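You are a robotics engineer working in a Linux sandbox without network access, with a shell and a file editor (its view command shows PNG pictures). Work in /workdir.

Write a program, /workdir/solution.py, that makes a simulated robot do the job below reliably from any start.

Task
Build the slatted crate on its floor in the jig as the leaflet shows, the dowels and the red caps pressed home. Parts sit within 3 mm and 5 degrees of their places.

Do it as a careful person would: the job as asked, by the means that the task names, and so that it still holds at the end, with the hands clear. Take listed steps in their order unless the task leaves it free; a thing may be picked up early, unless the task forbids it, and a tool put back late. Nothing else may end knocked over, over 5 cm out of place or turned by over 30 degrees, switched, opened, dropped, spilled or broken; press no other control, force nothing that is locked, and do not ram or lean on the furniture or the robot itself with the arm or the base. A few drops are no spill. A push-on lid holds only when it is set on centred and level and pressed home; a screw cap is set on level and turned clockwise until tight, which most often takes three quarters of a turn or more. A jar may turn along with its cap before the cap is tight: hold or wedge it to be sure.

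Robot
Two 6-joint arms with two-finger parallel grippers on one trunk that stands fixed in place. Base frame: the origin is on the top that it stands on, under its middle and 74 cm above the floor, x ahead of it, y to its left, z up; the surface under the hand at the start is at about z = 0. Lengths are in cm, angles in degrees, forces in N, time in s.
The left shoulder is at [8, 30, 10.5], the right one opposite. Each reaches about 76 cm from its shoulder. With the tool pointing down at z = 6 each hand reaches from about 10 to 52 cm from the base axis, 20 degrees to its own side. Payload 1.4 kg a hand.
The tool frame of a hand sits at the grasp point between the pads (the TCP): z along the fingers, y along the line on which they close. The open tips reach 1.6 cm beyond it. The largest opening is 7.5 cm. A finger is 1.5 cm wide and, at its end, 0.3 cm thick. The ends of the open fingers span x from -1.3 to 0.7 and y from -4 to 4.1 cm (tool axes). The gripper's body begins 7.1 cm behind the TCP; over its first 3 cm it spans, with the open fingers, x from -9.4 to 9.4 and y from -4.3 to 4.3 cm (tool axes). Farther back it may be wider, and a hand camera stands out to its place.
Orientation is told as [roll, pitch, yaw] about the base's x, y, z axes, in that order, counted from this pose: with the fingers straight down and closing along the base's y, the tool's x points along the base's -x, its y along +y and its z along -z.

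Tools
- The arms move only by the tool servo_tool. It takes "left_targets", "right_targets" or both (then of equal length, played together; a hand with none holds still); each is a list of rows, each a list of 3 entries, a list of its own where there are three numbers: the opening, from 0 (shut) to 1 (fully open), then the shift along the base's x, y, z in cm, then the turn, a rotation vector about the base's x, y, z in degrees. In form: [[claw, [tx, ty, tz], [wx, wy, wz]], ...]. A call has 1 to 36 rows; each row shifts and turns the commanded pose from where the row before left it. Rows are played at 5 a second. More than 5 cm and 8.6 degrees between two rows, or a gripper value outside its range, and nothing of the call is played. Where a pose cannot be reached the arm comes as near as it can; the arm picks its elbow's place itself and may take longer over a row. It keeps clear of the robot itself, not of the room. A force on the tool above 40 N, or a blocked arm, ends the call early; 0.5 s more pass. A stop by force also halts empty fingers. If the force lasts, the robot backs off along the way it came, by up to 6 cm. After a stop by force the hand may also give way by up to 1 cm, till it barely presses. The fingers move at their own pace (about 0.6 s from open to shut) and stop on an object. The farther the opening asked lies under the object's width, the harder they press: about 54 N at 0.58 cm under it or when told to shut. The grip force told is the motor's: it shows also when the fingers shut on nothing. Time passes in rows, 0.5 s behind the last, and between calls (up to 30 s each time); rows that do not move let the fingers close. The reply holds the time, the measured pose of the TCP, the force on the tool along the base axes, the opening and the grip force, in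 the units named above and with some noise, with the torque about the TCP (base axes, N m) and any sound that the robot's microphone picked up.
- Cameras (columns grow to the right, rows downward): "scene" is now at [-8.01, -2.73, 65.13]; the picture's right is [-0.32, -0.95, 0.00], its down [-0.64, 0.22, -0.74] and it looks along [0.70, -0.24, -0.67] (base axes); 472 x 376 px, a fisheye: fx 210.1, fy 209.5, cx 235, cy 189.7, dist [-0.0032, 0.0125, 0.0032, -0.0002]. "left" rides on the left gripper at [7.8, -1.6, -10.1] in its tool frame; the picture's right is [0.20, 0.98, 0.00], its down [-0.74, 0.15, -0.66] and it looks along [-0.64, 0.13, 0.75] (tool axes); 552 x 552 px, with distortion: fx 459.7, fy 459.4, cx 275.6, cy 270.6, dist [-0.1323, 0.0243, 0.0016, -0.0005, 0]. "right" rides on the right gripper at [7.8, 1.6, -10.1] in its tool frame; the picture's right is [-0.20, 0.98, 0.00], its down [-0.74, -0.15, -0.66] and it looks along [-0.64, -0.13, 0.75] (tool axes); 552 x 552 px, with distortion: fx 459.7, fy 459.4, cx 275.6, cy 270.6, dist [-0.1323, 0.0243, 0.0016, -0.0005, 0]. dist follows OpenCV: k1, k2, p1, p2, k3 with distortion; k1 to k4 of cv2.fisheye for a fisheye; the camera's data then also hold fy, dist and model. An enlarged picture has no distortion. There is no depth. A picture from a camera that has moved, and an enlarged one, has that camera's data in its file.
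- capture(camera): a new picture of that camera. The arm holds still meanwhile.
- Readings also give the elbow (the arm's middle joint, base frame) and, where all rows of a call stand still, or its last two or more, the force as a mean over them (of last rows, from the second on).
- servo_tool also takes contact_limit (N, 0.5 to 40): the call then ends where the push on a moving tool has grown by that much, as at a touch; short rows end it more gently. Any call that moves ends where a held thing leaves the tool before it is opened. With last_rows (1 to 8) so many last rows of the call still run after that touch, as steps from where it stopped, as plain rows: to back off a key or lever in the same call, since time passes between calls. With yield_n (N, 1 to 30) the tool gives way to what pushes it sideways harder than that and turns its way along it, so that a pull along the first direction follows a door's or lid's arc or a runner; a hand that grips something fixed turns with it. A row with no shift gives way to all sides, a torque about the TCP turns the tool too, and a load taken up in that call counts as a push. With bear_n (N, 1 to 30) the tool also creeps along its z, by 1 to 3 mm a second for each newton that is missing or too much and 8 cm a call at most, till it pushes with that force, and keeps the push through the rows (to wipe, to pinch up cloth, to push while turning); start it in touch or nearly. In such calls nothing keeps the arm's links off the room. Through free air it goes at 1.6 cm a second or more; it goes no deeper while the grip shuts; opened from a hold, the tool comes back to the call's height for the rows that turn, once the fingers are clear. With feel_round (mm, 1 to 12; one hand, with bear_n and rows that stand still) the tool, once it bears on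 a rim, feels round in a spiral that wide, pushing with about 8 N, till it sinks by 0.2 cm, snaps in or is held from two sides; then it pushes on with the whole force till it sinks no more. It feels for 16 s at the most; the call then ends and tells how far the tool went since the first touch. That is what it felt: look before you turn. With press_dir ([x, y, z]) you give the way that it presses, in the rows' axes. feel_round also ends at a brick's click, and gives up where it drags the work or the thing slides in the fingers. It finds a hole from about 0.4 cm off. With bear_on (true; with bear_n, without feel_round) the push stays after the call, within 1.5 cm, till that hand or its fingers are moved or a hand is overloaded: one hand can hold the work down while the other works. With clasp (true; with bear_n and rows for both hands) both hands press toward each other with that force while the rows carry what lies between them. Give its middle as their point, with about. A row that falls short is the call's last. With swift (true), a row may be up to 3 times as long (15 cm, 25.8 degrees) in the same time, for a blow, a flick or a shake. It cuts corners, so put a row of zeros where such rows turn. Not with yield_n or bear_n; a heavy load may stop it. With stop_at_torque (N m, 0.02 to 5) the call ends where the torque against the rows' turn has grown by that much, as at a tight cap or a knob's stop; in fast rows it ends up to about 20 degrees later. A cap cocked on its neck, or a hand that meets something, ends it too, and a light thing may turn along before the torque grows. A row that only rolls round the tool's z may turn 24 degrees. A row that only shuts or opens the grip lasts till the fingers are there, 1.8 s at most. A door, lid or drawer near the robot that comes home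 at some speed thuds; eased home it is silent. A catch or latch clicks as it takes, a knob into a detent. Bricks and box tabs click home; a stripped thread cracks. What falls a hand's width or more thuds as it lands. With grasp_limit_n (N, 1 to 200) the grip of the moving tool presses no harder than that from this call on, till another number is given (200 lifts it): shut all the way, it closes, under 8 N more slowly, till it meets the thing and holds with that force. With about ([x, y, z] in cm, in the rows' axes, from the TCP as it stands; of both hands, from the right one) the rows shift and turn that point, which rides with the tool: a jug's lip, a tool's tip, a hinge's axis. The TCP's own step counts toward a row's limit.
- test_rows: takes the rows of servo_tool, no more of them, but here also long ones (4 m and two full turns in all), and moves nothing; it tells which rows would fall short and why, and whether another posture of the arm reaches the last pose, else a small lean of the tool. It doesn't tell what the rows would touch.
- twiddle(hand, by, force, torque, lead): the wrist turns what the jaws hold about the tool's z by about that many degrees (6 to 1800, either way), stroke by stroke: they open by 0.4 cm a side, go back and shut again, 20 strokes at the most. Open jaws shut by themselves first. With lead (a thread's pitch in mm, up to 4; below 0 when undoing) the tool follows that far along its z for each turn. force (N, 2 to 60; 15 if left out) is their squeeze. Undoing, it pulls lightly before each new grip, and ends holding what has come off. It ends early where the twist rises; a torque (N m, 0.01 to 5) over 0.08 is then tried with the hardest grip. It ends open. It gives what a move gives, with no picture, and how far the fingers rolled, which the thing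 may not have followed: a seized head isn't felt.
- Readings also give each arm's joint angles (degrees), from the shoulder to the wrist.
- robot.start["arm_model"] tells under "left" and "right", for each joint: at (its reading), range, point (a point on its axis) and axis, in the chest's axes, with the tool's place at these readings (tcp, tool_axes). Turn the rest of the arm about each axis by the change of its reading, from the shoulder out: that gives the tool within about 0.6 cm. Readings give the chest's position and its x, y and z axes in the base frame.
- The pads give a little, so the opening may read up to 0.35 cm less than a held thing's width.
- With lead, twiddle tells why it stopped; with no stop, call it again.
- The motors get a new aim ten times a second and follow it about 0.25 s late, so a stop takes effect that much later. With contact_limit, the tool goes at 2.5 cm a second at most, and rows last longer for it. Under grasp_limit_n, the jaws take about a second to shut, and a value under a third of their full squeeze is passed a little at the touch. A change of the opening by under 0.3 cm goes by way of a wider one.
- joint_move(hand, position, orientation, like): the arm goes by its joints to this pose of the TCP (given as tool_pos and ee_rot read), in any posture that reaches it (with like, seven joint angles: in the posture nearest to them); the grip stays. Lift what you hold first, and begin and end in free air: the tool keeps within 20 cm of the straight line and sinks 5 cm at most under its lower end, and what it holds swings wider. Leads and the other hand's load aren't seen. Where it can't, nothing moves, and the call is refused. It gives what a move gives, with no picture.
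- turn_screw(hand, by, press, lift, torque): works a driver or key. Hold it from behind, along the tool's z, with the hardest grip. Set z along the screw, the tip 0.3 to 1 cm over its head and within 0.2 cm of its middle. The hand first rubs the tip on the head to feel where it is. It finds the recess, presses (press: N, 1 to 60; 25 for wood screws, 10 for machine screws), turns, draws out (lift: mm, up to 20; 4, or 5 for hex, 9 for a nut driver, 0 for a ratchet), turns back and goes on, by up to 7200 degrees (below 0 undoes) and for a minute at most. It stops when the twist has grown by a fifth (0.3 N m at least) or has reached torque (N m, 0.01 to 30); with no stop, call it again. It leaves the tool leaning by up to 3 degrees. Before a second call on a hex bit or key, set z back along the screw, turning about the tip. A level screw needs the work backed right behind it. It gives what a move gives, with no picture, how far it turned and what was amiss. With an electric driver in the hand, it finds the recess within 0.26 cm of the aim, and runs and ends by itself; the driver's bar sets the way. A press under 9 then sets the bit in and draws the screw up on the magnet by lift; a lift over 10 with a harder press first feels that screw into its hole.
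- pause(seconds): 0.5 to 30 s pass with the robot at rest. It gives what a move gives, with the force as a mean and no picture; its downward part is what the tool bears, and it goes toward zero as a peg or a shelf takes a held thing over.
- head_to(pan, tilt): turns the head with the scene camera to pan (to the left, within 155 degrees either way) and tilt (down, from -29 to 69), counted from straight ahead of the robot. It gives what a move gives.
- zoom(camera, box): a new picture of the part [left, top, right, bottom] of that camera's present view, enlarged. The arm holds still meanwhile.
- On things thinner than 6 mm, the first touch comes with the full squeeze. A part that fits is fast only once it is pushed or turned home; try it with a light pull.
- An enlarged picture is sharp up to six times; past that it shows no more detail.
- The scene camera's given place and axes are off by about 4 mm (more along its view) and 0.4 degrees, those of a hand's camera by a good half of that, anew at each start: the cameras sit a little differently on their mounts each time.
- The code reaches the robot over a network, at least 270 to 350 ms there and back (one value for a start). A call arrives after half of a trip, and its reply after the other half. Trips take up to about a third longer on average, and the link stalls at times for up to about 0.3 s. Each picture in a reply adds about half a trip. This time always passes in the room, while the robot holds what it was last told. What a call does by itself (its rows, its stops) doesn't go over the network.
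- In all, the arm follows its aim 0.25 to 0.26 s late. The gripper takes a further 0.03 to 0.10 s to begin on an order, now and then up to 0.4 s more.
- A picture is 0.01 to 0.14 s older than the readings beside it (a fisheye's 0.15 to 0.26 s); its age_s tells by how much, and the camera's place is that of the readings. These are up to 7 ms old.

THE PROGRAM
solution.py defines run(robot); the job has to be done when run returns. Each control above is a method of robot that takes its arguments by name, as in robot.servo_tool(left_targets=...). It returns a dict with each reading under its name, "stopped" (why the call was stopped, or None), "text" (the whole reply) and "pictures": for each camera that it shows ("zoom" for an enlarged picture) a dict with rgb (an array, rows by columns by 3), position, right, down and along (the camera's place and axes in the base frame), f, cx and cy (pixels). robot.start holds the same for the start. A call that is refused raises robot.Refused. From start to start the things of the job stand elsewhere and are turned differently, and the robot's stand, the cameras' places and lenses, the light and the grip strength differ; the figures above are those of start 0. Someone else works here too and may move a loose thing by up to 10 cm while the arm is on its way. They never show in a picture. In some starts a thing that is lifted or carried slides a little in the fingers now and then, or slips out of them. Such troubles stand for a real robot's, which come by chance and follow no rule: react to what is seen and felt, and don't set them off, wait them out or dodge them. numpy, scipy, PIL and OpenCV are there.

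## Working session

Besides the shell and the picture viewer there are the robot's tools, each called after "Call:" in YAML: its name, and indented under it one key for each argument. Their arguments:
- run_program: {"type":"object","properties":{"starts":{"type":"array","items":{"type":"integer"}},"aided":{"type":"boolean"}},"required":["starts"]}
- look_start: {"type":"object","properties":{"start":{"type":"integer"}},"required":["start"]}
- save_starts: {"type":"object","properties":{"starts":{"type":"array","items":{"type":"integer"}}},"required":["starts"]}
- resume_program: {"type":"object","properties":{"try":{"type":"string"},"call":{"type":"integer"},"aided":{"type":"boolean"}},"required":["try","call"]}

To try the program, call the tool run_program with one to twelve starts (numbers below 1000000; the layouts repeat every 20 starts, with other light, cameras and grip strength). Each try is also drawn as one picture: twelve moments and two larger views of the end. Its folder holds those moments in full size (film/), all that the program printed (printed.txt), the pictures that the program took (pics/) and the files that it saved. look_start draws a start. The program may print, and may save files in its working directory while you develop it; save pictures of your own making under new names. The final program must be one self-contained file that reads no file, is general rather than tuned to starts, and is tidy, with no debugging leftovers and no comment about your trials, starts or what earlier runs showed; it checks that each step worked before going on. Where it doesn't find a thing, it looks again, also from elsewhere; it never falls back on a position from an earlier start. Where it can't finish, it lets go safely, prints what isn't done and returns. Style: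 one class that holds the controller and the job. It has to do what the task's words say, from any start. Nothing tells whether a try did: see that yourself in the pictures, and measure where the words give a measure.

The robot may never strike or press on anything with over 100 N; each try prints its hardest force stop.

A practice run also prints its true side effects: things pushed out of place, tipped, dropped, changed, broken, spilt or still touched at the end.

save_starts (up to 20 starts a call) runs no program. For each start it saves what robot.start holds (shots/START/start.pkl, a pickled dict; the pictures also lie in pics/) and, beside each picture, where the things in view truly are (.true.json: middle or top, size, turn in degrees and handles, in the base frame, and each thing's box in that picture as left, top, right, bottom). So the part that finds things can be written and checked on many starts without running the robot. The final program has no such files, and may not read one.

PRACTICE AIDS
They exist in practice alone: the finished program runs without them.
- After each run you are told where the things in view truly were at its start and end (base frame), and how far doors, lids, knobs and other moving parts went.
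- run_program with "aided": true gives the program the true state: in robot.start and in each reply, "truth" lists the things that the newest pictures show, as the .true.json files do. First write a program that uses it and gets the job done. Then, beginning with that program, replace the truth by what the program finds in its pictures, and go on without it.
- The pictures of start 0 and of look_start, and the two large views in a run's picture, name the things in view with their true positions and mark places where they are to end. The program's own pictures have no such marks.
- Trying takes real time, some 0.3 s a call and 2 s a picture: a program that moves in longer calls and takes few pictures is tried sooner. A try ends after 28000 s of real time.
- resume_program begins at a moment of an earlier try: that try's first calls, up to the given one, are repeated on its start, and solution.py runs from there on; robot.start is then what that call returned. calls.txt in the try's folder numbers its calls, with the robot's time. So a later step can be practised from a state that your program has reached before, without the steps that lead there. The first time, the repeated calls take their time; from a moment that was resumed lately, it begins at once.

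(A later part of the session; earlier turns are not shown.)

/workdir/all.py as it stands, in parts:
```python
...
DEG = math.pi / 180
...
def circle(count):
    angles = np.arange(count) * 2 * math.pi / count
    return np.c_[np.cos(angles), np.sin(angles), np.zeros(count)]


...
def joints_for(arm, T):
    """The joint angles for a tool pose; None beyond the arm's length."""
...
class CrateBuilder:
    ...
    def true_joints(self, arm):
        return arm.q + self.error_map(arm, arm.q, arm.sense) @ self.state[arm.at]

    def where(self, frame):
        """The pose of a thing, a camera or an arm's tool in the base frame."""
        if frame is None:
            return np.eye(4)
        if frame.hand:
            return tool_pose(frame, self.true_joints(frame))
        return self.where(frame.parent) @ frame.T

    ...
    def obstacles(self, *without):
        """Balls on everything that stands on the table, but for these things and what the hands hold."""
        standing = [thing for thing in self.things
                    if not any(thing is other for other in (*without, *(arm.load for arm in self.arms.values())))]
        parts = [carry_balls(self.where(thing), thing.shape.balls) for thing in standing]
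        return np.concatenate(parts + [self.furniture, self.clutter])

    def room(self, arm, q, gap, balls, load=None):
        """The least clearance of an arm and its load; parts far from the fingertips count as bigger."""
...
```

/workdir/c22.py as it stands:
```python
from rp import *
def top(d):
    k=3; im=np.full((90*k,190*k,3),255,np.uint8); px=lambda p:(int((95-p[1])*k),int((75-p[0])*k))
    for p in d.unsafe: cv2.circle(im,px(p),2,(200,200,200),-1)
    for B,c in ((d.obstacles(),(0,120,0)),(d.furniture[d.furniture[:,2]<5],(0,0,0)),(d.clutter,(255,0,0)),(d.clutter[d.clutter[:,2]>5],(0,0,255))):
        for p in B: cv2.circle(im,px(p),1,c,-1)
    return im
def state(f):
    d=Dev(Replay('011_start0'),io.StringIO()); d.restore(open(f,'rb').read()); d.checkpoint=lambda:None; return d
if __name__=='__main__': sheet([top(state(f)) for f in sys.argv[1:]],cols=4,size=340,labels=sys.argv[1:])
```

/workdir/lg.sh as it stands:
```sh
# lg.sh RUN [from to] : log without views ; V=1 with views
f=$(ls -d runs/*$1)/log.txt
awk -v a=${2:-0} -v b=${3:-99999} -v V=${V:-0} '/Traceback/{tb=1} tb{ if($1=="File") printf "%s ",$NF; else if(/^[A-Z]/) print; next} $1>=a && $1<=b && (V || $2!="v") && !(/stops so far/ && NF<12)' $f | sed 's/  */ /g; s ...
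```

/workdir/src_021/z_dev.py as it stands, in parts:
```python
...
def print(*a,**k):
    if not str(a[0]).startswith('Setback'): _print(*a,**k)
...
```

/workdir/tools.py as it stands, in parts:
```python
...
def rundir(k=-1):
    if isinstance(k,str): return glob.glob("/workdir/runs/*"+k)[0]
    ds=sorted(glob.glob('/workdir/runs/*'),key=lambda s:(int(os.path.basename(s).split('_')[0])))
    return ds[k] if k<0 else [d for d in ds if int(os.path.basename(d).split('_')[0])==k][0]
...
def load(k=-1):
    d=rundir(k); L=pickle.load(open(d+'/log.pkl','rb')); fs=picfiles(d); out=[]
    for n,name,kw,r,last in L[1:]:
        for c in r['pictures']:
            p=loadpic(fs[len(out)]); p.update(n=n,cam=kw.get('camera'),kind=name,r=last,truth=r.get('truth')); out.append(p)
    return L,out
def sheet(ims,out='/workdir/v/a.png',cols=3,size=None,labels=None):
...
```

```bash
cd /workdir; cat > c56.py <<'EOF'
from c44 import *
np.set_printoptions(precision=1,suppress=True,linewidth=200)
def info(run,st):
    d=state(rundir(run)+f'/state{st}.pkl')
    for a in d.arms.values():
        T=d.where(a); print(run,st,a.hand,'tcp',T[:3,3],'z',T[:3,2],'q',a.q/DEG,'phys',None if joints_for(a.told,T) is None else joints_for(a.told,T)/DEG,'F',d.reading[a.hand+'_wrist_force'],'room',round(d.room(a,d.true_joints(a),a.gap,d.obstacles(),a.load),1))
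    return d
if __name__=='__main__':
    for x in sys.argv[2:]: info(sys.argv[1],x)
EOF
python c56.py 022_start304 96 100 108 714; python c56.py 022_start319 102 106 114;  python c56.py 022_start314 712; sed -n 215,292p src/d_map.py; python vv.py 022_start304 112 113 114 raw=1
```

```text
022_start304 96 left tcp [36.2 35.1 12.4] z [ 0.3  0.1 -0.9] q [ -7.9   1.1 103.9  57.9  94.3   4.9] phys [ -9.   -1.  105.6  55.9  92.5   6. ] F [0.6, -0.1, -0.4] room 1.4
022_start304 96 right tcp [ 66.6 -23.5  32.1] z [ 0.8  0.4 -0.4] q [  3.5  36.5  37.7  39.7  68.6 -56.8] phys [  4.4  35.9  39.   39.5  70.9 -61.6] F [-12.5, -0.8, 0.1] room 6.2
022_start304 100 left tcp [36.1 35.  12.2] z [ 0.3  0.  -0.9] q [ -8.5   1.3 104.2  58.   88.5 -10.4] phys [ -9.7  -0.8 105.9  56.   86.9  -9.3] F [-0.1, 0.6, -0.4] room 1.2
022_start304 100 right tcp [ 66.9 -21.4  30.4] z [ 0.8  0.3 -0.4] q [  8.7  37.4  39.2  39.9  80.1 -63.6] phys [  9.7  37.1  40.   39.9  82.2 -68.5] F [-8.8, -4.2, 9.4] room 6.8
022_start304 108 left tcp [36.4 35.  12.3] z [ 0.3 -0.1 -0.9] q [ -9.2   2.7 102.4  59.8  83.5 -25.5] phys [-10.4   0.5 104.2  57.9  81.9 -24.4] F [-0.2, 0.6, -0.1] room 1.3
022_start304 108 right tcp [ 66.7 -15.1  28.2] z [ 0.9  0.2 -0.5] q [ 17.9  39.6  41.1  37.6  92.4 -69.1] phys [ 18.9  39.8  41.   38.1  94.6 -74.1] F [1.3, 0.1, 4.5] room 7.4
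022_start304 714 left tcp [28.5 14.4 14.1] z [ 0.6 -0.  -0.8] q [ 42.4 -18.8 120.9  48.4 113.2  34.2] phys [ 43.2 -21.  122.3  47.3 112.8  36.8] F [-3.5, 2.1, 5.9] room -0.9
022_start304 714 right tcp [33.7 -1.1 18.6] z [ 0.   0.8 -0.6] q [ 35.2  -5.6 109.4  36.   49.5 -80.7] phys [ 36.7  -5.4 109.6  35.5  52.5 -85.3] F [0.1, -0.1, 0.2] room 6.3
022_start319 102 left tcp [41.1 40.5 12.1] z [ 0.1  0.  -1. ] q [-17.3  20.8  79.4  68.8  89.9   0.9] phys [-16.3  23.4  76.2  72.4  90.4  -1.2] F [0.5, 0.5, -0.9] room 1.0
022_start319 102 right tcp [ 71.9 -19.   30.2] z [ 0.9  0.3 -0.3] q [ 10.9  48.1  29.5  32.6  81.3 -81.3] phys [ 11.7  47.2  31.2  31.8  84.  -81. ] F [-6.5, -3.3, -1.4] room 8.3
022_start319 106 left tcp [41.1 40.1 12.2] z [ 0.1  0.1 -1. ] q [-18.   20.8  79.3  69.5  91.2  15.7] phys [-17.   23.4  76.1  73.1  91.7  13.5] F [0.8, -0.8, 0.5] room 1.1
022_start319 106 right tcp [ 72.2 -17.4  29.3] z [ 0.9  0.1 -0.3] q [ 15.4  48.8  33.2  26.7  94.4 -83.3] phys [ 16.2  48.1  34.4  26.2  97.1 -83.2] F [-2.0, -1.1, 7.1] room 9.2
022_start319 114 left tcp [41.  40.1 12. ] z [ 0.1  0.1 -1. ] q [-18.9  20.4  80.3  69.6  92.8  29.8] phys [-17.8  22.9  77.2  73.1  93.3  27.6] F [0.4, -0.5, -0.8] room 0.9
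022_start319 114 right tcp [72.3 -7.1 24.7] z [ 0.9  0.2 -0.3] q [ 24.4  53.2  39.6  13.9  98.7 -91.4] phys [ 25.3  52.9  40.1  13.6 101.6 -91.3] F [0.6, 0.1, -1.9] room 9.3
022_start314 712 left tcp [  3.2 -17.    5.8] z [-0.5 -0.  -0.9] q [ 87.   44.6  56.   78.7  56.6 -95.4] phys [ 88.1  46.7  54.4  79.2  60.5 -97.6] F [-1.7, 0.6, 0.5] room 0.6
022_start314 712 right tcp [-10.  -72.3  27.4] z [-0.2 -0.6 -0.8] q [-110.5   25.8   37.9   77.2   88.8   -0.4] phys [-111.5   28.1   37.8   77.2   87.8   -0.1] F [-0.8, -1.1, -0.1] room 3.5
                fronts.append(cell_points(np.array([x, y])))
                break
    filling = [np.linspace(a, b, 8) for a, b in zip(fronts, fronts[1:]) if 3 < b[1] - a[1] < 17]
    fronts = np.concatenate([np.reshape(fronts, (-1, 3))] + filling)
    fronts[:, 0] = [np.median(fronts[np.abs(fronts[:, 1] - y) < 25, 0]) for y in fronts[:, 1]]
    return balls_at((fronts[:, None] + slope).reshape(-1, 3), 1.0)


# ---------------------------------------------------------------- parts that have fallen

def colour_votes(view, colour, points, solids, covered):
    """For each point: 1 if it shows this colour where bare table was, -2 if it shows another, else about 0."""
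    eye, uv = view.T[:3, 3], project(view, points)
    shown = in_frame(view, uv)
    shown[shown] = ~hidden(np.r_[view.screen, solids], eye, points[shown])
    mask = has_colour(tint_off_table(view, cv2.GaussianBlur(view.rgb, (0, 0), 1.0)), colour)
    coloured = shown.copy()
    coloured[shown] = mask[tuple(np.round(uv[shown]).astype(int).T[::-1])]
    rays = points[coloured] - eye
    behind = eye - rays * eye[2] / np.minimum(rays[:, 2:], -1)
    bare = covered.query(behind[:, :2].clip((-4, -90), (66, 90)))[0] > 1.5
    votes = -2.0 * shown
    votes[coloured] = 0.15 + 0.85 * (bare & ~hidden(solids, eye, behind))
    return votes


def likely_axes(votes, shape):
    """The middles and directions, in a grid of half centimetres, of the rods that gather most votes."""
    chance, cells = np.random.default_rng(0), np.argwhere(votes > 0.45 * max(votes.max(), 1))
    if len(cells) < 2:
        return []
    span = np.ptp(shape.hull, axis=0).max()
    rod = np.linspace(1 - span, span - 1, round(span) + 1)[:, None]
    first, second = cells[chance.integers(len(cells), size=(2, 6000))] + chance.uniform(-0.5, 0.5, (2, 6000, 3))
    middles, axes = (first + second) / 2, unit(first - second)
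    smooth = ndimage.gaussian_filter(votes, 0.4 * np.ptp(shape.hull[:, 1]), mode="nearest")

    def gathered(middles, axes):
        points = middles[:, None] + rod * axes[:, None]
        return ndimage.map_coordinates(smooth, points.T, order=1, mode="grid-constant", cval=-2).mean(0)

    scores, found = gathered(middles, axes), []
    for _ in range(3):
        middle, axis = middles[scores.argmax()], axes[scores.argmax()]
        for step in (3, 2, 1, 0.5):
            near = middle + chance.normal(0, step / 2, (400, 3)) + chance.normal(0, step, (400, 1)) * axis
            turned = unit(axis + chance.normal(0, step / 2 / span, (400, 3)))
            near[0], turned[0] = middle, axis
            best = gathered(near, turned).argmax()
            middle, axis = near[best], turned[best]
        found.append((middle, axis))
        scores[size(np.cross(middles - middle, axis)) < 5] = -99
    return found


def poses_along(shape, middle, axis):
    """The ways in which a part may lie with its length along this axis."""
    slope = hinge(2, heading(axis), middle) @ hinge(1, -math.asin(axis[2]))
    if shape.name == "cap":
        ways = [hinge(2, k * 45 * DEG, middle) @ hinge(1, 90 * DEG) for k in range(8)]
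        return [T @ pose(p=-0.9 * EZ) for T in [pose(p=middle), hinge(0, math.pi, middle)] + ways]
    if shape.name == "dowel":
        return [slope @ hinge(1, 90 * DEG) @ pose(p=-DOWEL_LENGTH / 2 * EZ)]
    rolls = (0, -30, 30, -65, 65, -95, 95) if shape.name == "handle" else (0, -30, 30, -60, 60, 90)
    return [slope @ hinge(0, roll * DEG) for roll in rolls]


def tidied(shape, T):
    """Of the poses in which a part looks the same, the most upright one; flat on the table if it is nearly so."""
    if T[2, 2] < 0 and shape.name not in ("handle", "cap"):
        T = turned_over(shape, T)
    if not shape.reach:
        T = T @ hinge(2, heading(T[2, :2]))
    up = max((*T[:3, :3].T, *-T[:3, :3].T), key=lambda axis: axis[2])
    flat = pose(turn(np.cross(up, EZ)) @ T[:3, :3], T[:3, 3])
    flat = shifted(flat, -carry(flat, shape.hull)[:, 2].min() * EZ)
    return flat if np.abs(carry(flat - T, shape.hull)).max() < 0.35 else T
Traceback (most recent call last):
  File "/workdir/vv.py", line 23, in <module>
    vv(sys.argv[1],[int(a) for a in sys.argv[2:] if a.isdigit()],**kw)
    ~~^^^^^^^^^^^^^^^^^^^^^^^^^^^^^^^^^^^^^^^^^^^^^^^^^^^^^^^^^^^^^^^^
  File "/workdir/vv.py", line 6, in vv
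    _,k,c,F=V[n]; view=make_view(loadpic(fs[k])); H,W=view.rgb.shape[:2]
            ~^^^
KeyError: 112
```

View /workdir/runs/022_start313/film.png

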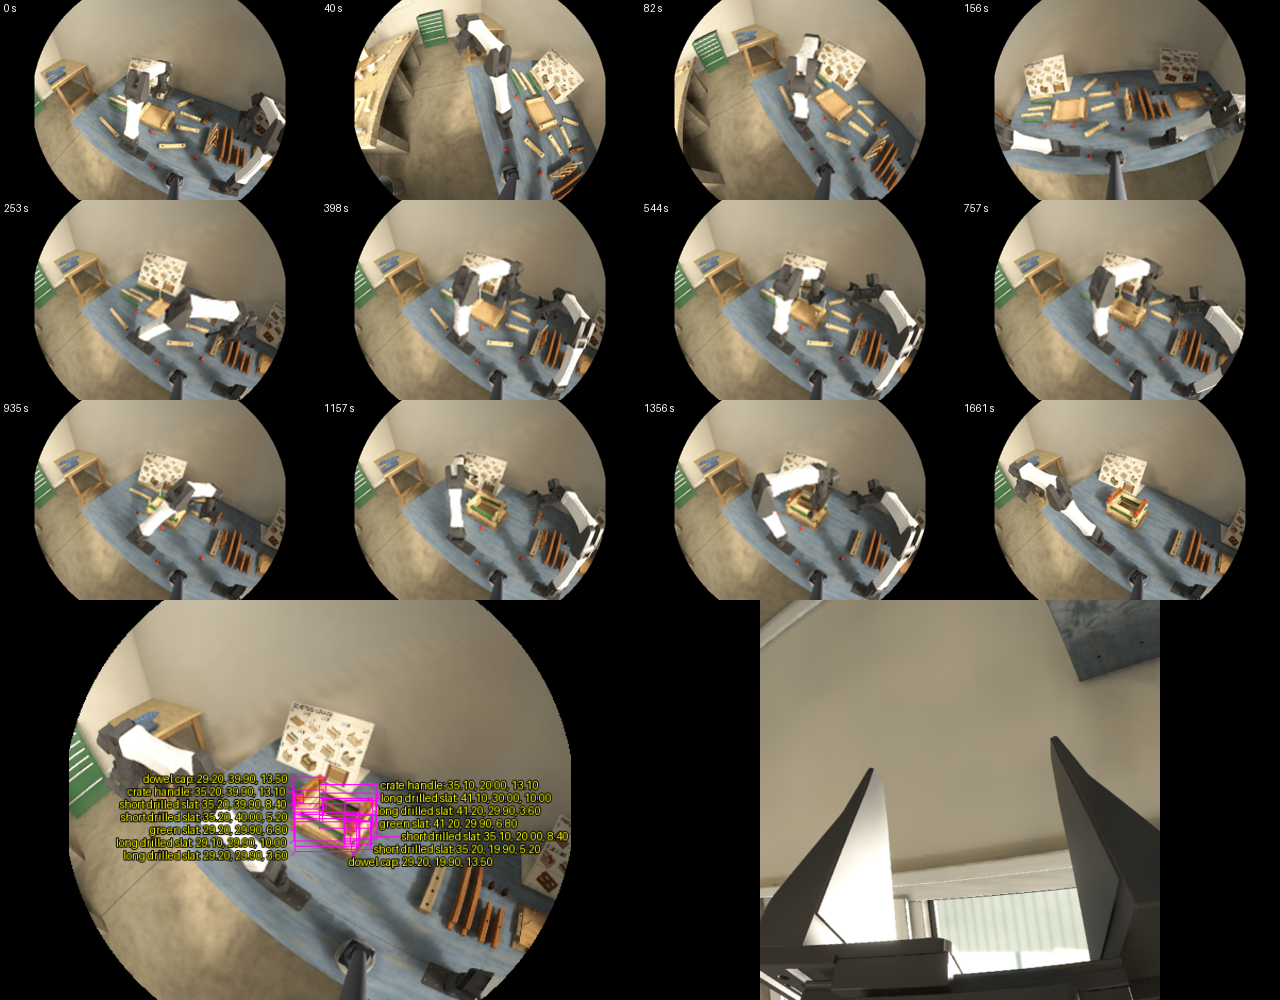

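```bash
cd /workdir; sed -n 1,62p src/d_map.py; sed -n 178,216p src/d_map.py; cat > c57.py <<'EOF'
from c44 import *
def track(run):
    L=pickle.load(open(rundir(run)+'/log.pkl','rb')); P={'left':[],'right':[]}; last=L[0][3]
    for n,c,kw,r,_ in L[1:]:
        if c=='servo_tool':
            h=list(kw)[0][:-8]; p=np.array(last[h+'_tool_pos'])
            for row in kw[h+'_targets']: p=p+row[1]; P[h].append(np.r_[p,n])
        if 'left_tool_pos' in r: last=r
    return {h:np.array(p) for h,p in P.items()}
if __name__=='__main__':
  ims=[]
  for run in sys.argv[1:]:
    f=min(glob.glob(rundir(run)+'/state*.pkl'),key=lambda f:int(f.split('state')[1][:-4])); d=state(f); im=top(d); k=3; px=lambda p:(int((95-p[1])*k),int((75-p[0])*k))
    for h,P in track(run).items():
        for p in P[P[:,0]>50]: cv2.circle(im,px(p),1,(255,0,255) if p[2]>15 else (255,160,0),-1)
    ims.append(im)
  sheet(ims,cols=2,size=600,labels=sys.argv[1:])
EOF
python c57.py 022_start313 022_start304 022_start315 022_start319
```

```text
# ---------------------------------------------------------------- the chart of the table
# A chart is a grid over the table, level with the tops of lying slats. Each cell holds
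# its tint in the newest picture, and the tint of all that came nearest to the table's.

CELL = 0.15
CHART_LOW, CHART_HIGH = np.array([-15.0, -99]), np.array([75.0, 99])


def tint(rgb):
    """Warmth (red against blue), greenness and brightness, all as logarithms."""
    red, green, blue = np.moveaxis(np.log(rgb + np.float32(6)), -1, 0)
    return np.stack([red - blue, 2 * green - red - blue, green], -1)


def table_tint(views):
    """The tint of the table, the coolest wide surface in these pictures."""
    tints = []
    for view in views:
        points = lattice((0, -70, 0), (66, 70, 0), 2.0)
        uv = project(view, points)
        shown = in_frame(view, uv)
        uv = uv[shown][~hidden(view.screen, view.T[:3, 3], points[shown])]
        tints += list(tint(sample(view.rgb, uv[None])[0])) if len(uv) else []
    tints = np.array(tints)
    return np.median(tints[tints[:, 0] < np.percentile(tints[:, 0], 15) + 0.25], 0)


def tint_off_table(view, rgb):
    """Tint counted from the table's; what is nearly overexposed gets back the warmth it lost."""
    return tint(rgb) - view.camera.table + np.clip(rgb[..., :1] / 25 - 9, 0, 1) * [0.3, 0, 0]


def has_colour(tints, colour):
    warm, green, bright = np.moveaxis(tints, -1, 0)
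    if colour == "table":
        return (warm < 0.27) & (np.abs(green) < 0.3)
    if colour == "paper":
        return (warm + bright / 2 > 0.33) & (warm < 0.7) & (np.abs(green) < 0.2)
    if colour == "wood":
        return (warm + np.clip(bright, 0, 0.4) / 3 > 0.33) & (np.abs(green - 0.15) < 0.3) & (warm - green - bright < 0.8)
    if colour == "green":
        return green > 0.42
    if colour == "brown":
        return (warm > 0.6) & (green > -0.3 * warm) & (green < 0.3) & (warm - green - bright > 0.8)
    return (warm > 0.8) & (green < -0.3 * warm)


def new_chart():
    grid = np.zeros(np.round((CHART_HIGH - CHART_LOW) / CELL).astype(int), np.float32)
    unseen = np.dstack([grid + np.nan] * 3)
    return Record(tint=unseen, barest=unseen.copy(), holes=grid, rods=grid.copy())


def cell_points(cells, height=0.0):
    return np.concatenate([CHART_LOW + CELL * cells, np.full(cells.shape[:-1] + (1,), height)], -1)


def read_chart(layer, points):
    cells = np.clip(np.round((points[..., :2] - CHART_LOW) / CELL).astype(int), 0, np.array(layer.shape[:2]) - 1)
    return layer[cells[..., 0], cells[..., 1]]

        if 1.8 < len(points) * CELL ** 2 < 12 and size(points - centre).max() < 2.7 and around > 0.3:
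            found.append(("cap", pose(p=centre)))
    return found


def chart_rack(chart):
    """The likeliest pose of the rack: four rods in a row."""
    rods = cv2.GaussianBlur(chart.rods, (0, 0), 2)
    peaks = cell_points(np.argwhere((rods == cv2.dilate(rods, disc(1.5))) & (rods > 0.2)))
    best, T = 0.0, None
    for peak, hole in itertools.product(peaks, RACK_HOLES[:2]):
        rows = peak + circle(180)[:, None] * (RACK_HOLES - hole)[:, None]
        scores = np.sqrt(read_chart(rods, rows)).sum(1)
        k = scores.argmax()
        if scores[k] > best:
            best, T = scores[k], hinge(2, 2 * k * DEG, rows[k].mean(0))
    return T


def chart_clutter(chart):
    """Low balls on what lies on the table or borders it."""
    table = has_colour(chart.barest, "table")
    other = cv2.erode((~np.isnan(chart.barest[..., 0]) & ~table).astype(np.uint8), disc(0.6))[::8, ::8] > 0
    other &= ndimage.distance_transform_edt(~table[::8, ::8]) < 9
    return balls_at(cell_points(8 * np.argwhere(other), 2.8), 0.8)


def chart_leaflets(chart):
    """Balls on the sloping front of each sheet that stands on the table and hides the rest of it."""
    paper = has_colour(chart.tint, "paper")
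    table = cv2.morphologyEx((has_colour(chart.tint, "table") & ~paper).astype(np.uint8), cv2.MORPH_OPEN, disc(0.45))
    slope = lattice((0, 0, 0), (16, 0, 24), 2.0)
    slope = slope[slope[:, 0] + slope[:, 2] / 2 < 16] @ [[1, 0, 0], [0, 1, 0], [0.5, 0, 1]] + 2 * EX
    run, fronts = round(12 / CELL), []
    for y in range(0, paper.shape[1], 13):
        for x in np.flatnonzero(ndimage.binary_opening(paper[:-run, y], iterations=3)):
            if table[:x, y].sum() > run and paper[x:x + run, y].mean() > 0.3 and table[x:, y].mean() < 0.1:
                fronts.append(cell_points(np.array([x, y])))
                break
```

View /workdir/v/a.png

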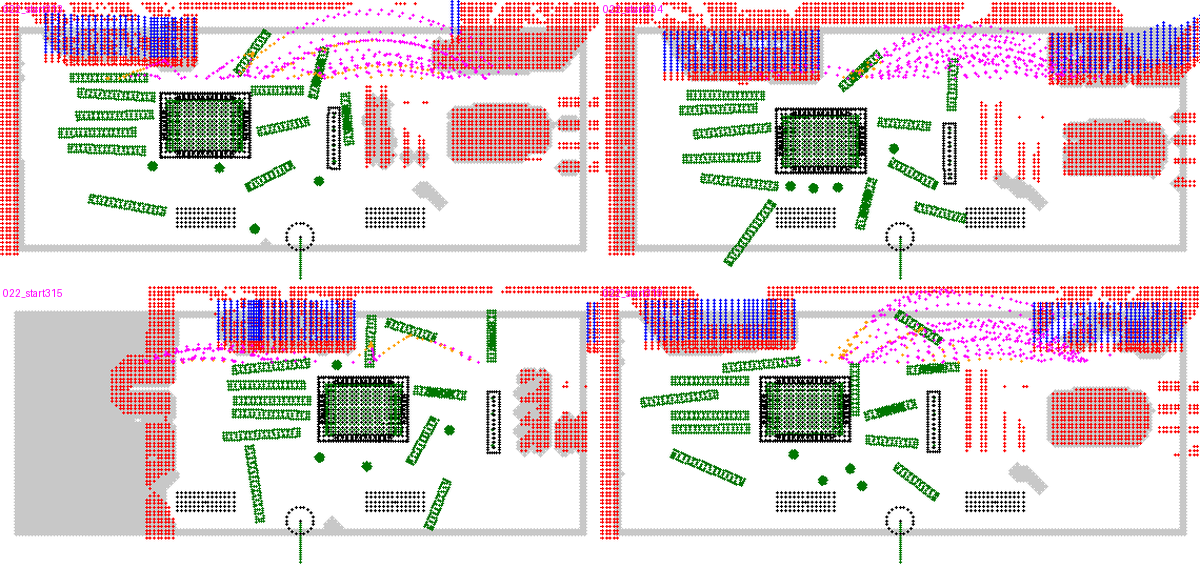

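```bash
cd /workdir
W=150 sh lg.sh 022_start304 690 722 | grep -v settled; W=150 sh lg.sh 022_start309 480 545 | grep -v settled;  W=150 sh lg.sh 022_start309 725 790 | grep -v settled;  W=150 sh lg.sh 022_start314 790 860 | grep -v settled
```

```text
691 line_up [-0.2 -0.2 -0.2] [-0.1 -0.1 0.2]
692 feed [0.3 -0.1 1.1] [-1.4, 0.0, 1.8]
693 entered 1 [-0. -0.6 -5.3]
693 insert left
702 line_up [-0.9 -1. -0.5] [1.2 -0.7 -0.5]
708 feed [3.6 -2.1 2.2] [-1.0, -1.1, 5.0]
709 feed [3.6 -2.2 0.8] [2.2, -1.4, 4.8]
712 entered 3 [0.1 -2.9 -5.8]
712 entered 1 [-0.8 -0.3 -10.4]
714 ! ['stops so far: 5, the hardest at 50 N', 'stopped in row 8 (left hand): the force on the tool passed its limit at 50 N (the readings are from af
714 SETBACK the left arm stopped (stopped in row 8 (left hand): the force on the tool passed its limit at 50 N (the readings are from after the stop);
717 fit [('short', [1, 3], 4.8)] === t 1269.9 real 2205
720 home 0 [None, np.float64(0.77), np.float64(0.69)] [2.2 -2.7 -0.2] [2.3 -2.1 -0.1]
720 fit [('long', [0, 1], 6.4)] === t 1269.9 real 2209
720 pick left long [33.5 53.1 0.8] cost 2.9 gap 4.4 at [0.2 0. 1.2] pitch/roll [10.1 0.1] q [-40. 24. 100. 51. 99. 54.]
488 insert left
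496 line_up [-0.1 -0.1 2.4] [-4.2 0.8 -3. ]
505 line_up [0.2 0.2 -0.5] [-4.6 0.7 -2.9]
514 line_up [-1.7 -0.3 0.6] [-4.4 0.3 -2.3]
523 line_up [-0.7 0.1 0.4] [-4.6 0.2 -2.5]
532 line_up [-1.1 -0.4 0.4] [-4.1 0.2 -2.5]
541 line_up [-0.9 -0.3 0.3] [-4. 0.1 -2.5]
541 SETBACK the green slat won't line up @ fit deliver thread insert line_up
542 fit [('green', [0, 1], 3.2)] === t 971.5 real 1608
730 line_up [3.5 -4.6 5.6] [2.5 -9.8 -1.8]
730 SETBACK the green slat won't line up @ fit deliver thread insert line_up
731 fit [('green', [0, 1], 3.2)] === t 1284.5 real 2592
737 insert left
746 line_up [0.3 -0.9 -1.7] [0.4 -7.2 -0.2]
755 line_up [0. -0.1 -1.2] [-0.1 -1.9 1.2]
762 line_up [0.4 0.1 -0.2] [-0. -0.7 0.6]
763 feed [-0.4 0.6 0.7] [-0.1, 0.9, 1.6]
764 entered 0 [-0.5 0.6 -4.3]
764 insert left
770 line_up [0.4 -0.3 1.2] [-0. -0.1 0.1]
772 feed [-0.1 -0.1 -0.3] [-3.7, 0.1, -1.9]
775 entered 1 [-0. -0.1 -4.3]
775 entered 0 [0.1 -0.5 -12.6]
777 let down 0.1 [1.2 0.8 0.3] [-0.8, 0.6, 1.2]
783 home 0 [np.float64(0.65), np.float64(0.74), np.float64(0.73)] [0.5 -0. -0.2] [1.4 0.1 -0.2]
783 fit [('green', [2, 3], 3.2)] === t 1356.8 real 2751
783 pick left green [44.4 63.9 0.8] cost 3.8 gap 4.4 at [-0.3 -0. 1.3] pitch/roll [15. 0.] q [-41. 56. 45. 68. 101. 41.]
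795 line_up [-1.7 2.3 -3.8] [4.6 -1.7 0.9]
804 line_up [3.7 3.7 -5.1] [1.5 -4.7 2.6]
813 line_up [1.7 0. -3.4] [-0.8 -4.6 0.6]
822 line_up [0.1 -1. -1.2] [-2.1 -3.8 -0.1]
831 line_up [1.3 6.6 -1.3] [6.4 -3. 3.2]
831 SETBACK the short slat won't line up @ fit deliver thread insert line_up
832 fit [('short', [0, 2], 4.8)] === t 1419.4 real 2281
837 insert left
844 line_up [0.3 -0.2 0. ] [-0.7 0.7 -0.5]
845 feed [-0.3 0.1 -2. ] [-5.3, -0.2, -2.8]
846 entered 2 [-0.9 0.7 -5.9]
846 insert left
852 line_up [-0.2 -1.1 -0.5] [-0.2 0. 0.6]
857 feed [0.1 0.3 0.1] [0.9, -0.2, 1.6]
860 entered 0 [-0.3 0.2 -4.5]
860 entered 2 [-0.1 0.6 -10.1]
```

```bash
cd /workdir; V=1 W=170 sh lg.sh 022_start309 466 506 | grep -v settled; python c56.py 022_start309 541 730; V=1 W=170 sh lg.sh 022_start314 695 730 | grep -v "settled\|fall short\|every row";V=1 W=170 sh lg.sh 022_start314 770 805 | grep -v settled;  python c56.py 022_start314 831
```

```text
466 v 466 s f0:71 s2:82 c4:87 l11:71 l15:75 d19:56 d20:65 | d17[0,-1,0] d18[0,-1,-1] d19[0,-1,0] d20[0,-1,-1]
467 v 467 l s1:70 s2:87 h3:68 c4:87 h5:74 l15:79 d19:76 d20:67 | d17[0,-1,0] d18[0,-1,-1] d19[0,-1,0] d20[0,-1,-1]
468 v 468 r f0:57 h5:82 c6:84 g8:64 l10:73 l11:72 c13:82 s14:74 d17:70 d19:65 d20:72 | d17[0,-1,0] d18[0,-1,-1] d19[0,-1,0] d20[0,-1,-1]
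468 home 0 [np.float64(0.71), np.float64(0.82), np.float64(0.64)] [-0.3 -0.5 -0. ] [-0.3 -0.4 -0. ]
468 fit [('green', [0, 1], 3.2)] === t 855.8 real 1299
469 ! ["left hand would fall short: row 1 (row 1: the arm would meet the robot's body; short by 17.6 cm and 43.0 degrees; another posture of the arm reaches the last pose
470 ! ['every row is in reach']
471 ! ['every row is in reach']
471 pick left green [0.8 48.7 0.8] cost 2.9 gap 4.4 at [0.2 0. 1.2] pitch/roll [10. -0.] q [-107. -13. 139. 44. 92. 9.]
472 ! ["left hand would fall short: row 1 (row 1: the arm would meet the robot's body; short by 17.6 cm and 43.0 degrees; another posture of the arm reaches the last pose
473 ! ['every row is in reach']
474 ! ['every row is in reach']
476 v 476 l | d17[0,-1,0] d18[0,-1,-1] d19[0,-1,0] d20[0,-1,-1]
478 v 478 l | d17[0,-1,0] d18[0,-1,-1] d19[0,-1,0] d20[0,-1,-1]
483 v 483 s f0:69 s2:82 h3:63 c4:83 l10:86 l11:71 s12:71 s14:75 l15:76 d17:71 d19:74 d20:65 | g16[1,-2,1] d17[0,-1,0] d18[0,-1,-1] d19[0,-1,0] d20[0,-1,-1]
486 v 486 l g16:11X25 f0:48 s1:82 s2:83 h3:66 c4:84 h5:73 c6:87 c7:84 l11:48 s12:69 d20:74 | g16[0,2,2] d17[-4,1,0] d18[-2,-1,-1] d19[-1,-1,0] d20[-1,-1,-1]
487 v 487 r f0:57 h5:74 c6:78 g8:62 l10:68 l11:62 s12:62 c13:81 s14:53 g16:39X28 d17:20X46 d18:72 d19:62 d20:69 | g16[0,2,2] d17[-4,1,0] d18[-1,0,-1] d19[-1,-1,0] d20[-1,
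488 v 488 s f0:72 s2:79 h3:60 c4:85 l11:44 s12:67 s14:44 l15:48 g16:24/8X64 d19:65 d20:56 | g16[0,2,2] d17[-4,1,0] d18[-1,-1,-1] d19[-1,-1,0] d20[-1,-1,-1]
488 insert left
494 v 494 l g16:14X25 f0:44 s1:81 s2:83 h3:66 c4:86 h5:73 c7:84 l11:70 s12:70 d20:75 | g16[0,2,2] d17[-4,0,0] d18[-1,-1,-1] d19[-1,-1,0] d20[-1,-1,-1]
495 v 495 r f0:59 h5:77 c6:81 g8:63 l10:70 l11:64 s12:63 c13:80 s14:54 g16:48 d18:72 d19:71 d20:69 | g16[0,2,6] d17[-4,0,0] d18[-1,-1,-1] d19[-1,-1,0] d20[-1,-1,-1]
496 v 496 s f0:70 s2:77 h3:58 c4:84 l11:48 s12:67 s14:36X12 l15:46 g16:14X60 d19:71 d20:55 | g16[0,2,6] d17[-4,0,0] d18[-1,-1,-1] d19[-1,-1,0] d20[-1,-1,-1]
496 line_up [-0.1 -0.1 2.4] [-4.2 0.8 -3. ]
503 v 503 l g16:6X25 f0:48 s1:80 s2:83 h3:66 c4:85 h5:74 c7:84 l11:78 s12:72 d20:76 | g16[-1,3,5] d17[-4,0,0] d18[-1,-1,-1] d19[-1,-1,0] d20[-1,-1,-1]
504 v 504 r f0:56 h5:80 c6:83 g8:64 l10:71 l11:68 s12:64 c13:82 s14:55 g16:44 d18:71 d19:73 d20:70 | g16[-1,3,5] d17[-4,0,0] d18[-1,0,-1] d19[-1,-1,0] d20[-1,-1,-1]
505 v 505 s f0:66 s2:70 h3:58 c4:77 l11:45 s12:62 l15:45 g16:19X60 d19:72 d20:46 | g16[-1,3,5] d17[-4,0,0] d18[-1,0,-1] d19[-1,-1,0] d20[-1,0,-1]
505 line_up [0.2 0.2 -0.5] [-4.6 0.7 -2.9]
022_start309 541 left tcp [40.7 30.  16. ] z [-0.  -0.1 -1. ] q [  4.3  18.9  73.5  87.7  84.8 -81.4] phys [  3.   19.4  72.7  88.7  81.5 -84.2] F [-7.1, -0.1, -3.8] room 0.2
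022_start309 541 right tcp [38.5  3.7 18.9] z [ 0.   0.8 -0.6] q [ 39.    7.5  96.   31.8  53.5 -83.1] phys [ 38.1   8.9  94.7  35.1  53.2 -84.3] F [0.8, 0.0, 0.7] room 6.0
022_start309 730 left tcp [41.3 29.3 15.2] z [ 0.2 -0.3 -0.9] q [  1.2   9.3  87.8  72.9  76.5 -85.1] phys [  0.1   9.8  87.1  73.8  73.2 -88.1] F [-3.0, -2.1, 10.2] room -1.1
022_start309 730 right tcp [46.4  7.2 20. ] z [ 0.   0.8 -0.6] q [ 35.9  28.3  65.2  43.9  51.4 -86. ] phys [ 35.3  30.1  62.9  47.8  51.4 -86.9] F [-0.1, -1.1, -0.1] room 6.6
697 slow plan_fetch 6
697 pick left short [4.4 -18.4 0.8] cost 3.7 gap 3.6 at [-3.6 0.1 1.5] pitch/roll [24.9 -6. ] q [92. 46. 63. 70. 63. -102.]
704 v 704 l | d16[-1,0,-1] d17[-1,0,-1] d18[-1,0,0] d19[-1,0,-1]
706 v 706 l | d16[-1,0,-1] d17[-1,0,-1] d18[-1,0,0] d19[-1,0,-1]
711 v 711 s f0:69 h3:76 s5:63 g7:76 l8:84 l9:77 g11:69 l14:53 d16:63 d17:81 d18:48 d19:68 l20:51 | s13[2,1,6] d16[-1,0,-1] d17[-1,0,-1] d18[-1,0,0] d19[-1,0,-1]
712 ! ['stops so far: 1, the hardest at 40 N', 'stopped in row 6 (left hand): the force on the tool passed its limit at 40 N (the readings are from after the stop); the c
712 SETBACK the left arm stopped (stopped in row 6 (left hand): the force on the tool passed its limit at 40 N (the readings are from after the stop); the commanded pose 
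713 fit [('short', [0, 2], 4.8)] === t 1254.5 real 1729
714 v 714 s f0:70 h3:76 s5:62 g7:76 l8:84 l9:77 g11:70 l14:55 d16:54 d17:81 d18:49 d19:80 l20:53 | s13[2,1,2] d16[-1,0,-1] d17[-1,0,-1] d18[-1,0,0] d19[-1,0,-1]
719 SETBACK the short slat lies askew in the fingers @ fit deliver bring watch check_load
720 fit [('short', [0, 2], 4.8)] === t 1278.3 real 1758
721 v 721 s f0:67 s2:76 h3:76 s5:62 g7:73 l8:62 g11:72 s13:50 l14:54 d16:71 d17:82 d18:83 d19:67 l20:62 | s13[-3,1,-1] d16[-1,0,-1] d17[-1,0,-1] d18[-1,0,0] d19[-1,0,-1]
723 v 723 l s13:33X36 s13:37 l8:83 l9:78 g11:66 l14:50 | s13[-6,0,1] d16[-1,0,-1] d17[-1,0,-1] d18[-1,0,0] d19[-1,0,-1]
724 v 724 r f0:45 s5:57 g7:78 l8:75 l9:76 c10:82 g11:64 c12:84 s13:23X80 c15:84 d17:77 d18:74 d19:70 l20:68 | s13[-6,0,1] d16[-1,0,-1] d17[-1,0,-1] d18[-1,0,0] d19[-1,0,-
725 v 725 s f0:69 s5:60 g7:73 g11:70 s13:34X90 l14:57 d16:72 d18:82 d19:65 l20:60 | s13[-6,0,1] d16[-1,0,-1] d17[-1,0,-1] d18[-1,0,0] d19[-1,0,-1]
725 insert left
772 v 772 l s13:38 l8:82 l9:78 g11:63 | s13[-4,1,-1] d16[-1,0,-1] d17[-1,0,-1] d18[-1,0,0] d19[-2,-1,-1]
773 v 773 r f0:51 s5:57 g7:78 l8:72 l9:71 c10:82 g11:64 c12:84 s13:22X84 c15:84 d17:77 d18:74 d19:37X62 l20:65 | s13[-4,1,-1] d16[-1,0,-1] d17[-1,0,-1] d18[-1,0,0] d19[-2
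774 v 774 s f0:66 s5:60 g7:63 l8:84 g11:68 s13:35X92 l14:56 d16:72 d18:82 d19:65 l20:53 | s13[-4,1,-1] d16[-1,0,-1] d17[-1,0,-1] d18[-1,0,0] d19[-2,-1,-1]
774 line_up [-0.2 -1.1 0.2] [0.6 0. 1.4]
776 feed [-1.6 0.1 0.2] [-0.8, 0.4, 3.0]
777 v 777 l s13:37 l8:80 l9:78 g11:69 l14:38X18 | s13[-4,1,-1] d16[-1,0,-1] d17[-1,0,-1] d18[-1,0,0] d19[-2,-1,-1]
777 entered 0 [-1.8 0.6 -4.4]
777 insert left
784 v 784 l s13:33X30 s13:42 l8:84 l9:78 g11:69 l14:43X16 | s13[-5,2,-1] d16[-1,0,-1] d17[-1,-1,-1] d18[-1,0,0] d19[-3,-1,-1]
785 v 785 r f0:45 s5:62 g7:79 l8:71 l9:77 c10:82 g11:63 c12:82 s13:20X82 c15:83 d17:75 d18:74 d19:29X43 l20:66 | s13[-4,2,-1] d16[-1,1,-1] d17[-1,0,-1] d18[0,0,0] d19[-2,
786 v 786 s f0:68 s5:62 g7:74 g11:70 s13:35X90 l14:56 d16:72 d18:82 d19:64 l20:55 | s13[-4,2,-1] d16[-1,0,-1] d17[-1,0,-1] d18[0,0,0] d19[-2,-1,-1]
786 line_up [-1.2 3.5 -0.4] [3. -0.8 1.4]
793 v 793 l s13:25X30 s13:41 l8:83 l9:77 g11:66 l14:51 | s13[-4,2,-1] d16[-1,0,-1] d17[-1,1,-1] d18[-1,0,-1] d19[-2,0,-1]
794 v 794 r f0:48 s5:62 g7:77 l8:71 l9:78 c10:82 g11:63 c12:83 s13:17X82 c15:83 d17:75 d18:74 d19:78 l20:65 | s13[-4,2,-1] d16[-1,0,-1] d17[-1,0,-1] d18[-1,0,-1] d19[-1,1
795 v 795 s f0:68 s5:63 g7:75 l8:85 g11:71 s13:42 l14:56 d16:73 d18:83 d19:65 l20:54 | s13[-2,2,-3] d16[-1,0,-1] d17[-1,0,-1] d18[-1,0,-1] d19[0,0,-1]
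795 line_up [-1.7 2.3 -3.8] [4.6 -1.7 0.9]
802 v 802 l s13:34X38 s13:34X38 s13:44 l8:84 l9:78 g11:63 l14:43X22 | s13[5,1,-4] d16[-1,0,-1] d17[-1,0,-1] d18[-1,0,-1] d19[-1,0,-1]
803 v 803 r f0:48 s5:63 g7:77 l8:70 l9:78 c10:79 g11:67 c12:83 s13:26X82 c15:83 d17:75 d18:75 d19:78 l20:65 | s13[5,1,-4] d16[-1,0,-1] d17[-1,0,-1] d18[-1,0,-1] d19[-1,0,
804 v 804 s f0:67 s5:62 g7:75 l8:79 g11:72 s13:47/10 l14:57 d16:71 d18:83 d19:64 l20:53 | s13[1,1,-3] d16[-1,0,-1] d17[-1,0,-1] d18[-1,1,-1] d19[-1,0,-1]
804 line_up [3.7 3.7 -5.1] [1.5 -4.7 2.6]
022_start314 831 left tcp [39.4 28.9 16.3] z [ 0.1  0.2 -1. ] q [ 6.5 19.6 73.3 81.9 98.8  1.4] phys [  7.4  19.2  73.4  81.9 101.   -0.7] F [-2.5, 0.5, 14.2] room -0.2
022_start314 831 right tcp [45.9  9.5 20.1] z [-0.2  0.8 -0.6] q [  34.2   46.2   33.7   72.3   40.4 -105.2] phys [  35.2   46.4   33.6   72.2   43.1 -104.5] F [0.2, -0.7, -0.3] room 3.0
```

```bash
cd /workdir && ls && wc -l src/*.py && cat mk.py && cat ed.py
```

```text
a1.py
a2.py
a3.py
a4.py
a5.py
a6.py
all.py
b1.py
b2.py
b3.py
b4.py
b5.py
b6.py
c1.py
c10.py
c11.py
c12.py
c13.py
c14.py
c15.py
c16.py
c17.py
c18.py
c19.py
c2.py
c20.py
c21.py
c22.py
c23.py
c24.py
c25.py
c26.py
c27.py
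c3.pkl
c3.py
c30.py
c31.py
c32.py
c33.py
c34.py
c35.py
c36.py
c37.py
c38.py
c39.py
c4.py
c40.py
c41.py
c42.py
c43.py
c44.py
c5.py
c50.py
c51.py
c52.py
c53.py
c54.py
c55.py
c56.py
c57.py
c6.py
c7.py
c8.py
c9.py
cal.pkl
cal1.py
cal2.pkl
cal3_006_start1.pkl
cal3_006_start41.pkl
cam.py
dev.py
dry.py
e.py
e1.py
e10.py
e2.py
e3.py
e4.py
e5.py
ed.py
keep_018.py
kin.py
lg.sh
lib.py
lib2.py
mk.py
mv.py
o1.txt
o2.txt
p1.py
p2.py
pics
rp.py
runs
s19.sh
sdry.sh
shots
solution.py
src
src_018
src_021
start0
t1.py
tools.py
v
vv.py
   336 src/a_geo.py
   138 src/b_parts.py
   158 src/c_vis.py
   292 src/d_map.py
   130 src/e_grips.py
   267 src/k_model.py
   204 src/l_move.py
   270 src/m_look.py
   249 src/n_handle.py
   120 src/o_mend.py
   342 src/p_job.py
    87 src/z_dev.py
  2593 total
import sys,glob,base64,zlib
s=''.join(open(f).read() for f in sorted(glob.glob('/workdir/src/[a-w]_*.py')))
if 'final' in sys.argv: s=''.join(l for l in s.splitlines(True) if '#DEV' not in l)
else:
    s+=open('/workdir/src/z_dev.py').read()
    for a in sys.argv[1:]:
        if a.endswith('.pkl'): s=s.replace('RESUME=None','RESUME=%r'%base64.b64encode(zlib.compress(open(a,'rb').read())))
        elif a.isdigit(): s=s.replace('STOP_AFTER=99','STOP_AFTER='+a)
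        else: s+=open(a).read()
compile(s,'s','exec'); open('/workdir/solution.py','w').write(s); print(len(s.splitlines()),'lines')
def sub(p,a,b):
    import glob
    p=glob.glob('/workdir/src/'+p+'*')[0]; s=open(p).read(); assert s.count(a)==1,(p,a,s.count(a)); open(p,'w').write(s.replace(a,b))
def put(p,name,text):
    """replace a function or method by name"""
    import glob,re
    p=glob.glob('/workdir/src/'+p+'*')[0]; L=open(p).read().split('\n')
    i=[k for k,l in enumerate(L) if re.match(r'(    )?def '+name+r'\(',l)]; assert len(i)==1,(name,i); i=i[0]
    ind=len(L[i])-len(L[i].lstrip()); j=i+1
    while j<len(L) and (not L[j].strip() or len(L[j])-len(L[j].lstrip())>ind): j+=1
    k=j
    while not L[k-1].strip(): k-=1
    L[i:(k if text else j)]=text.strip('\n').split('\n') if text else []
    open(p,'w').write('\n'.join(L))
```

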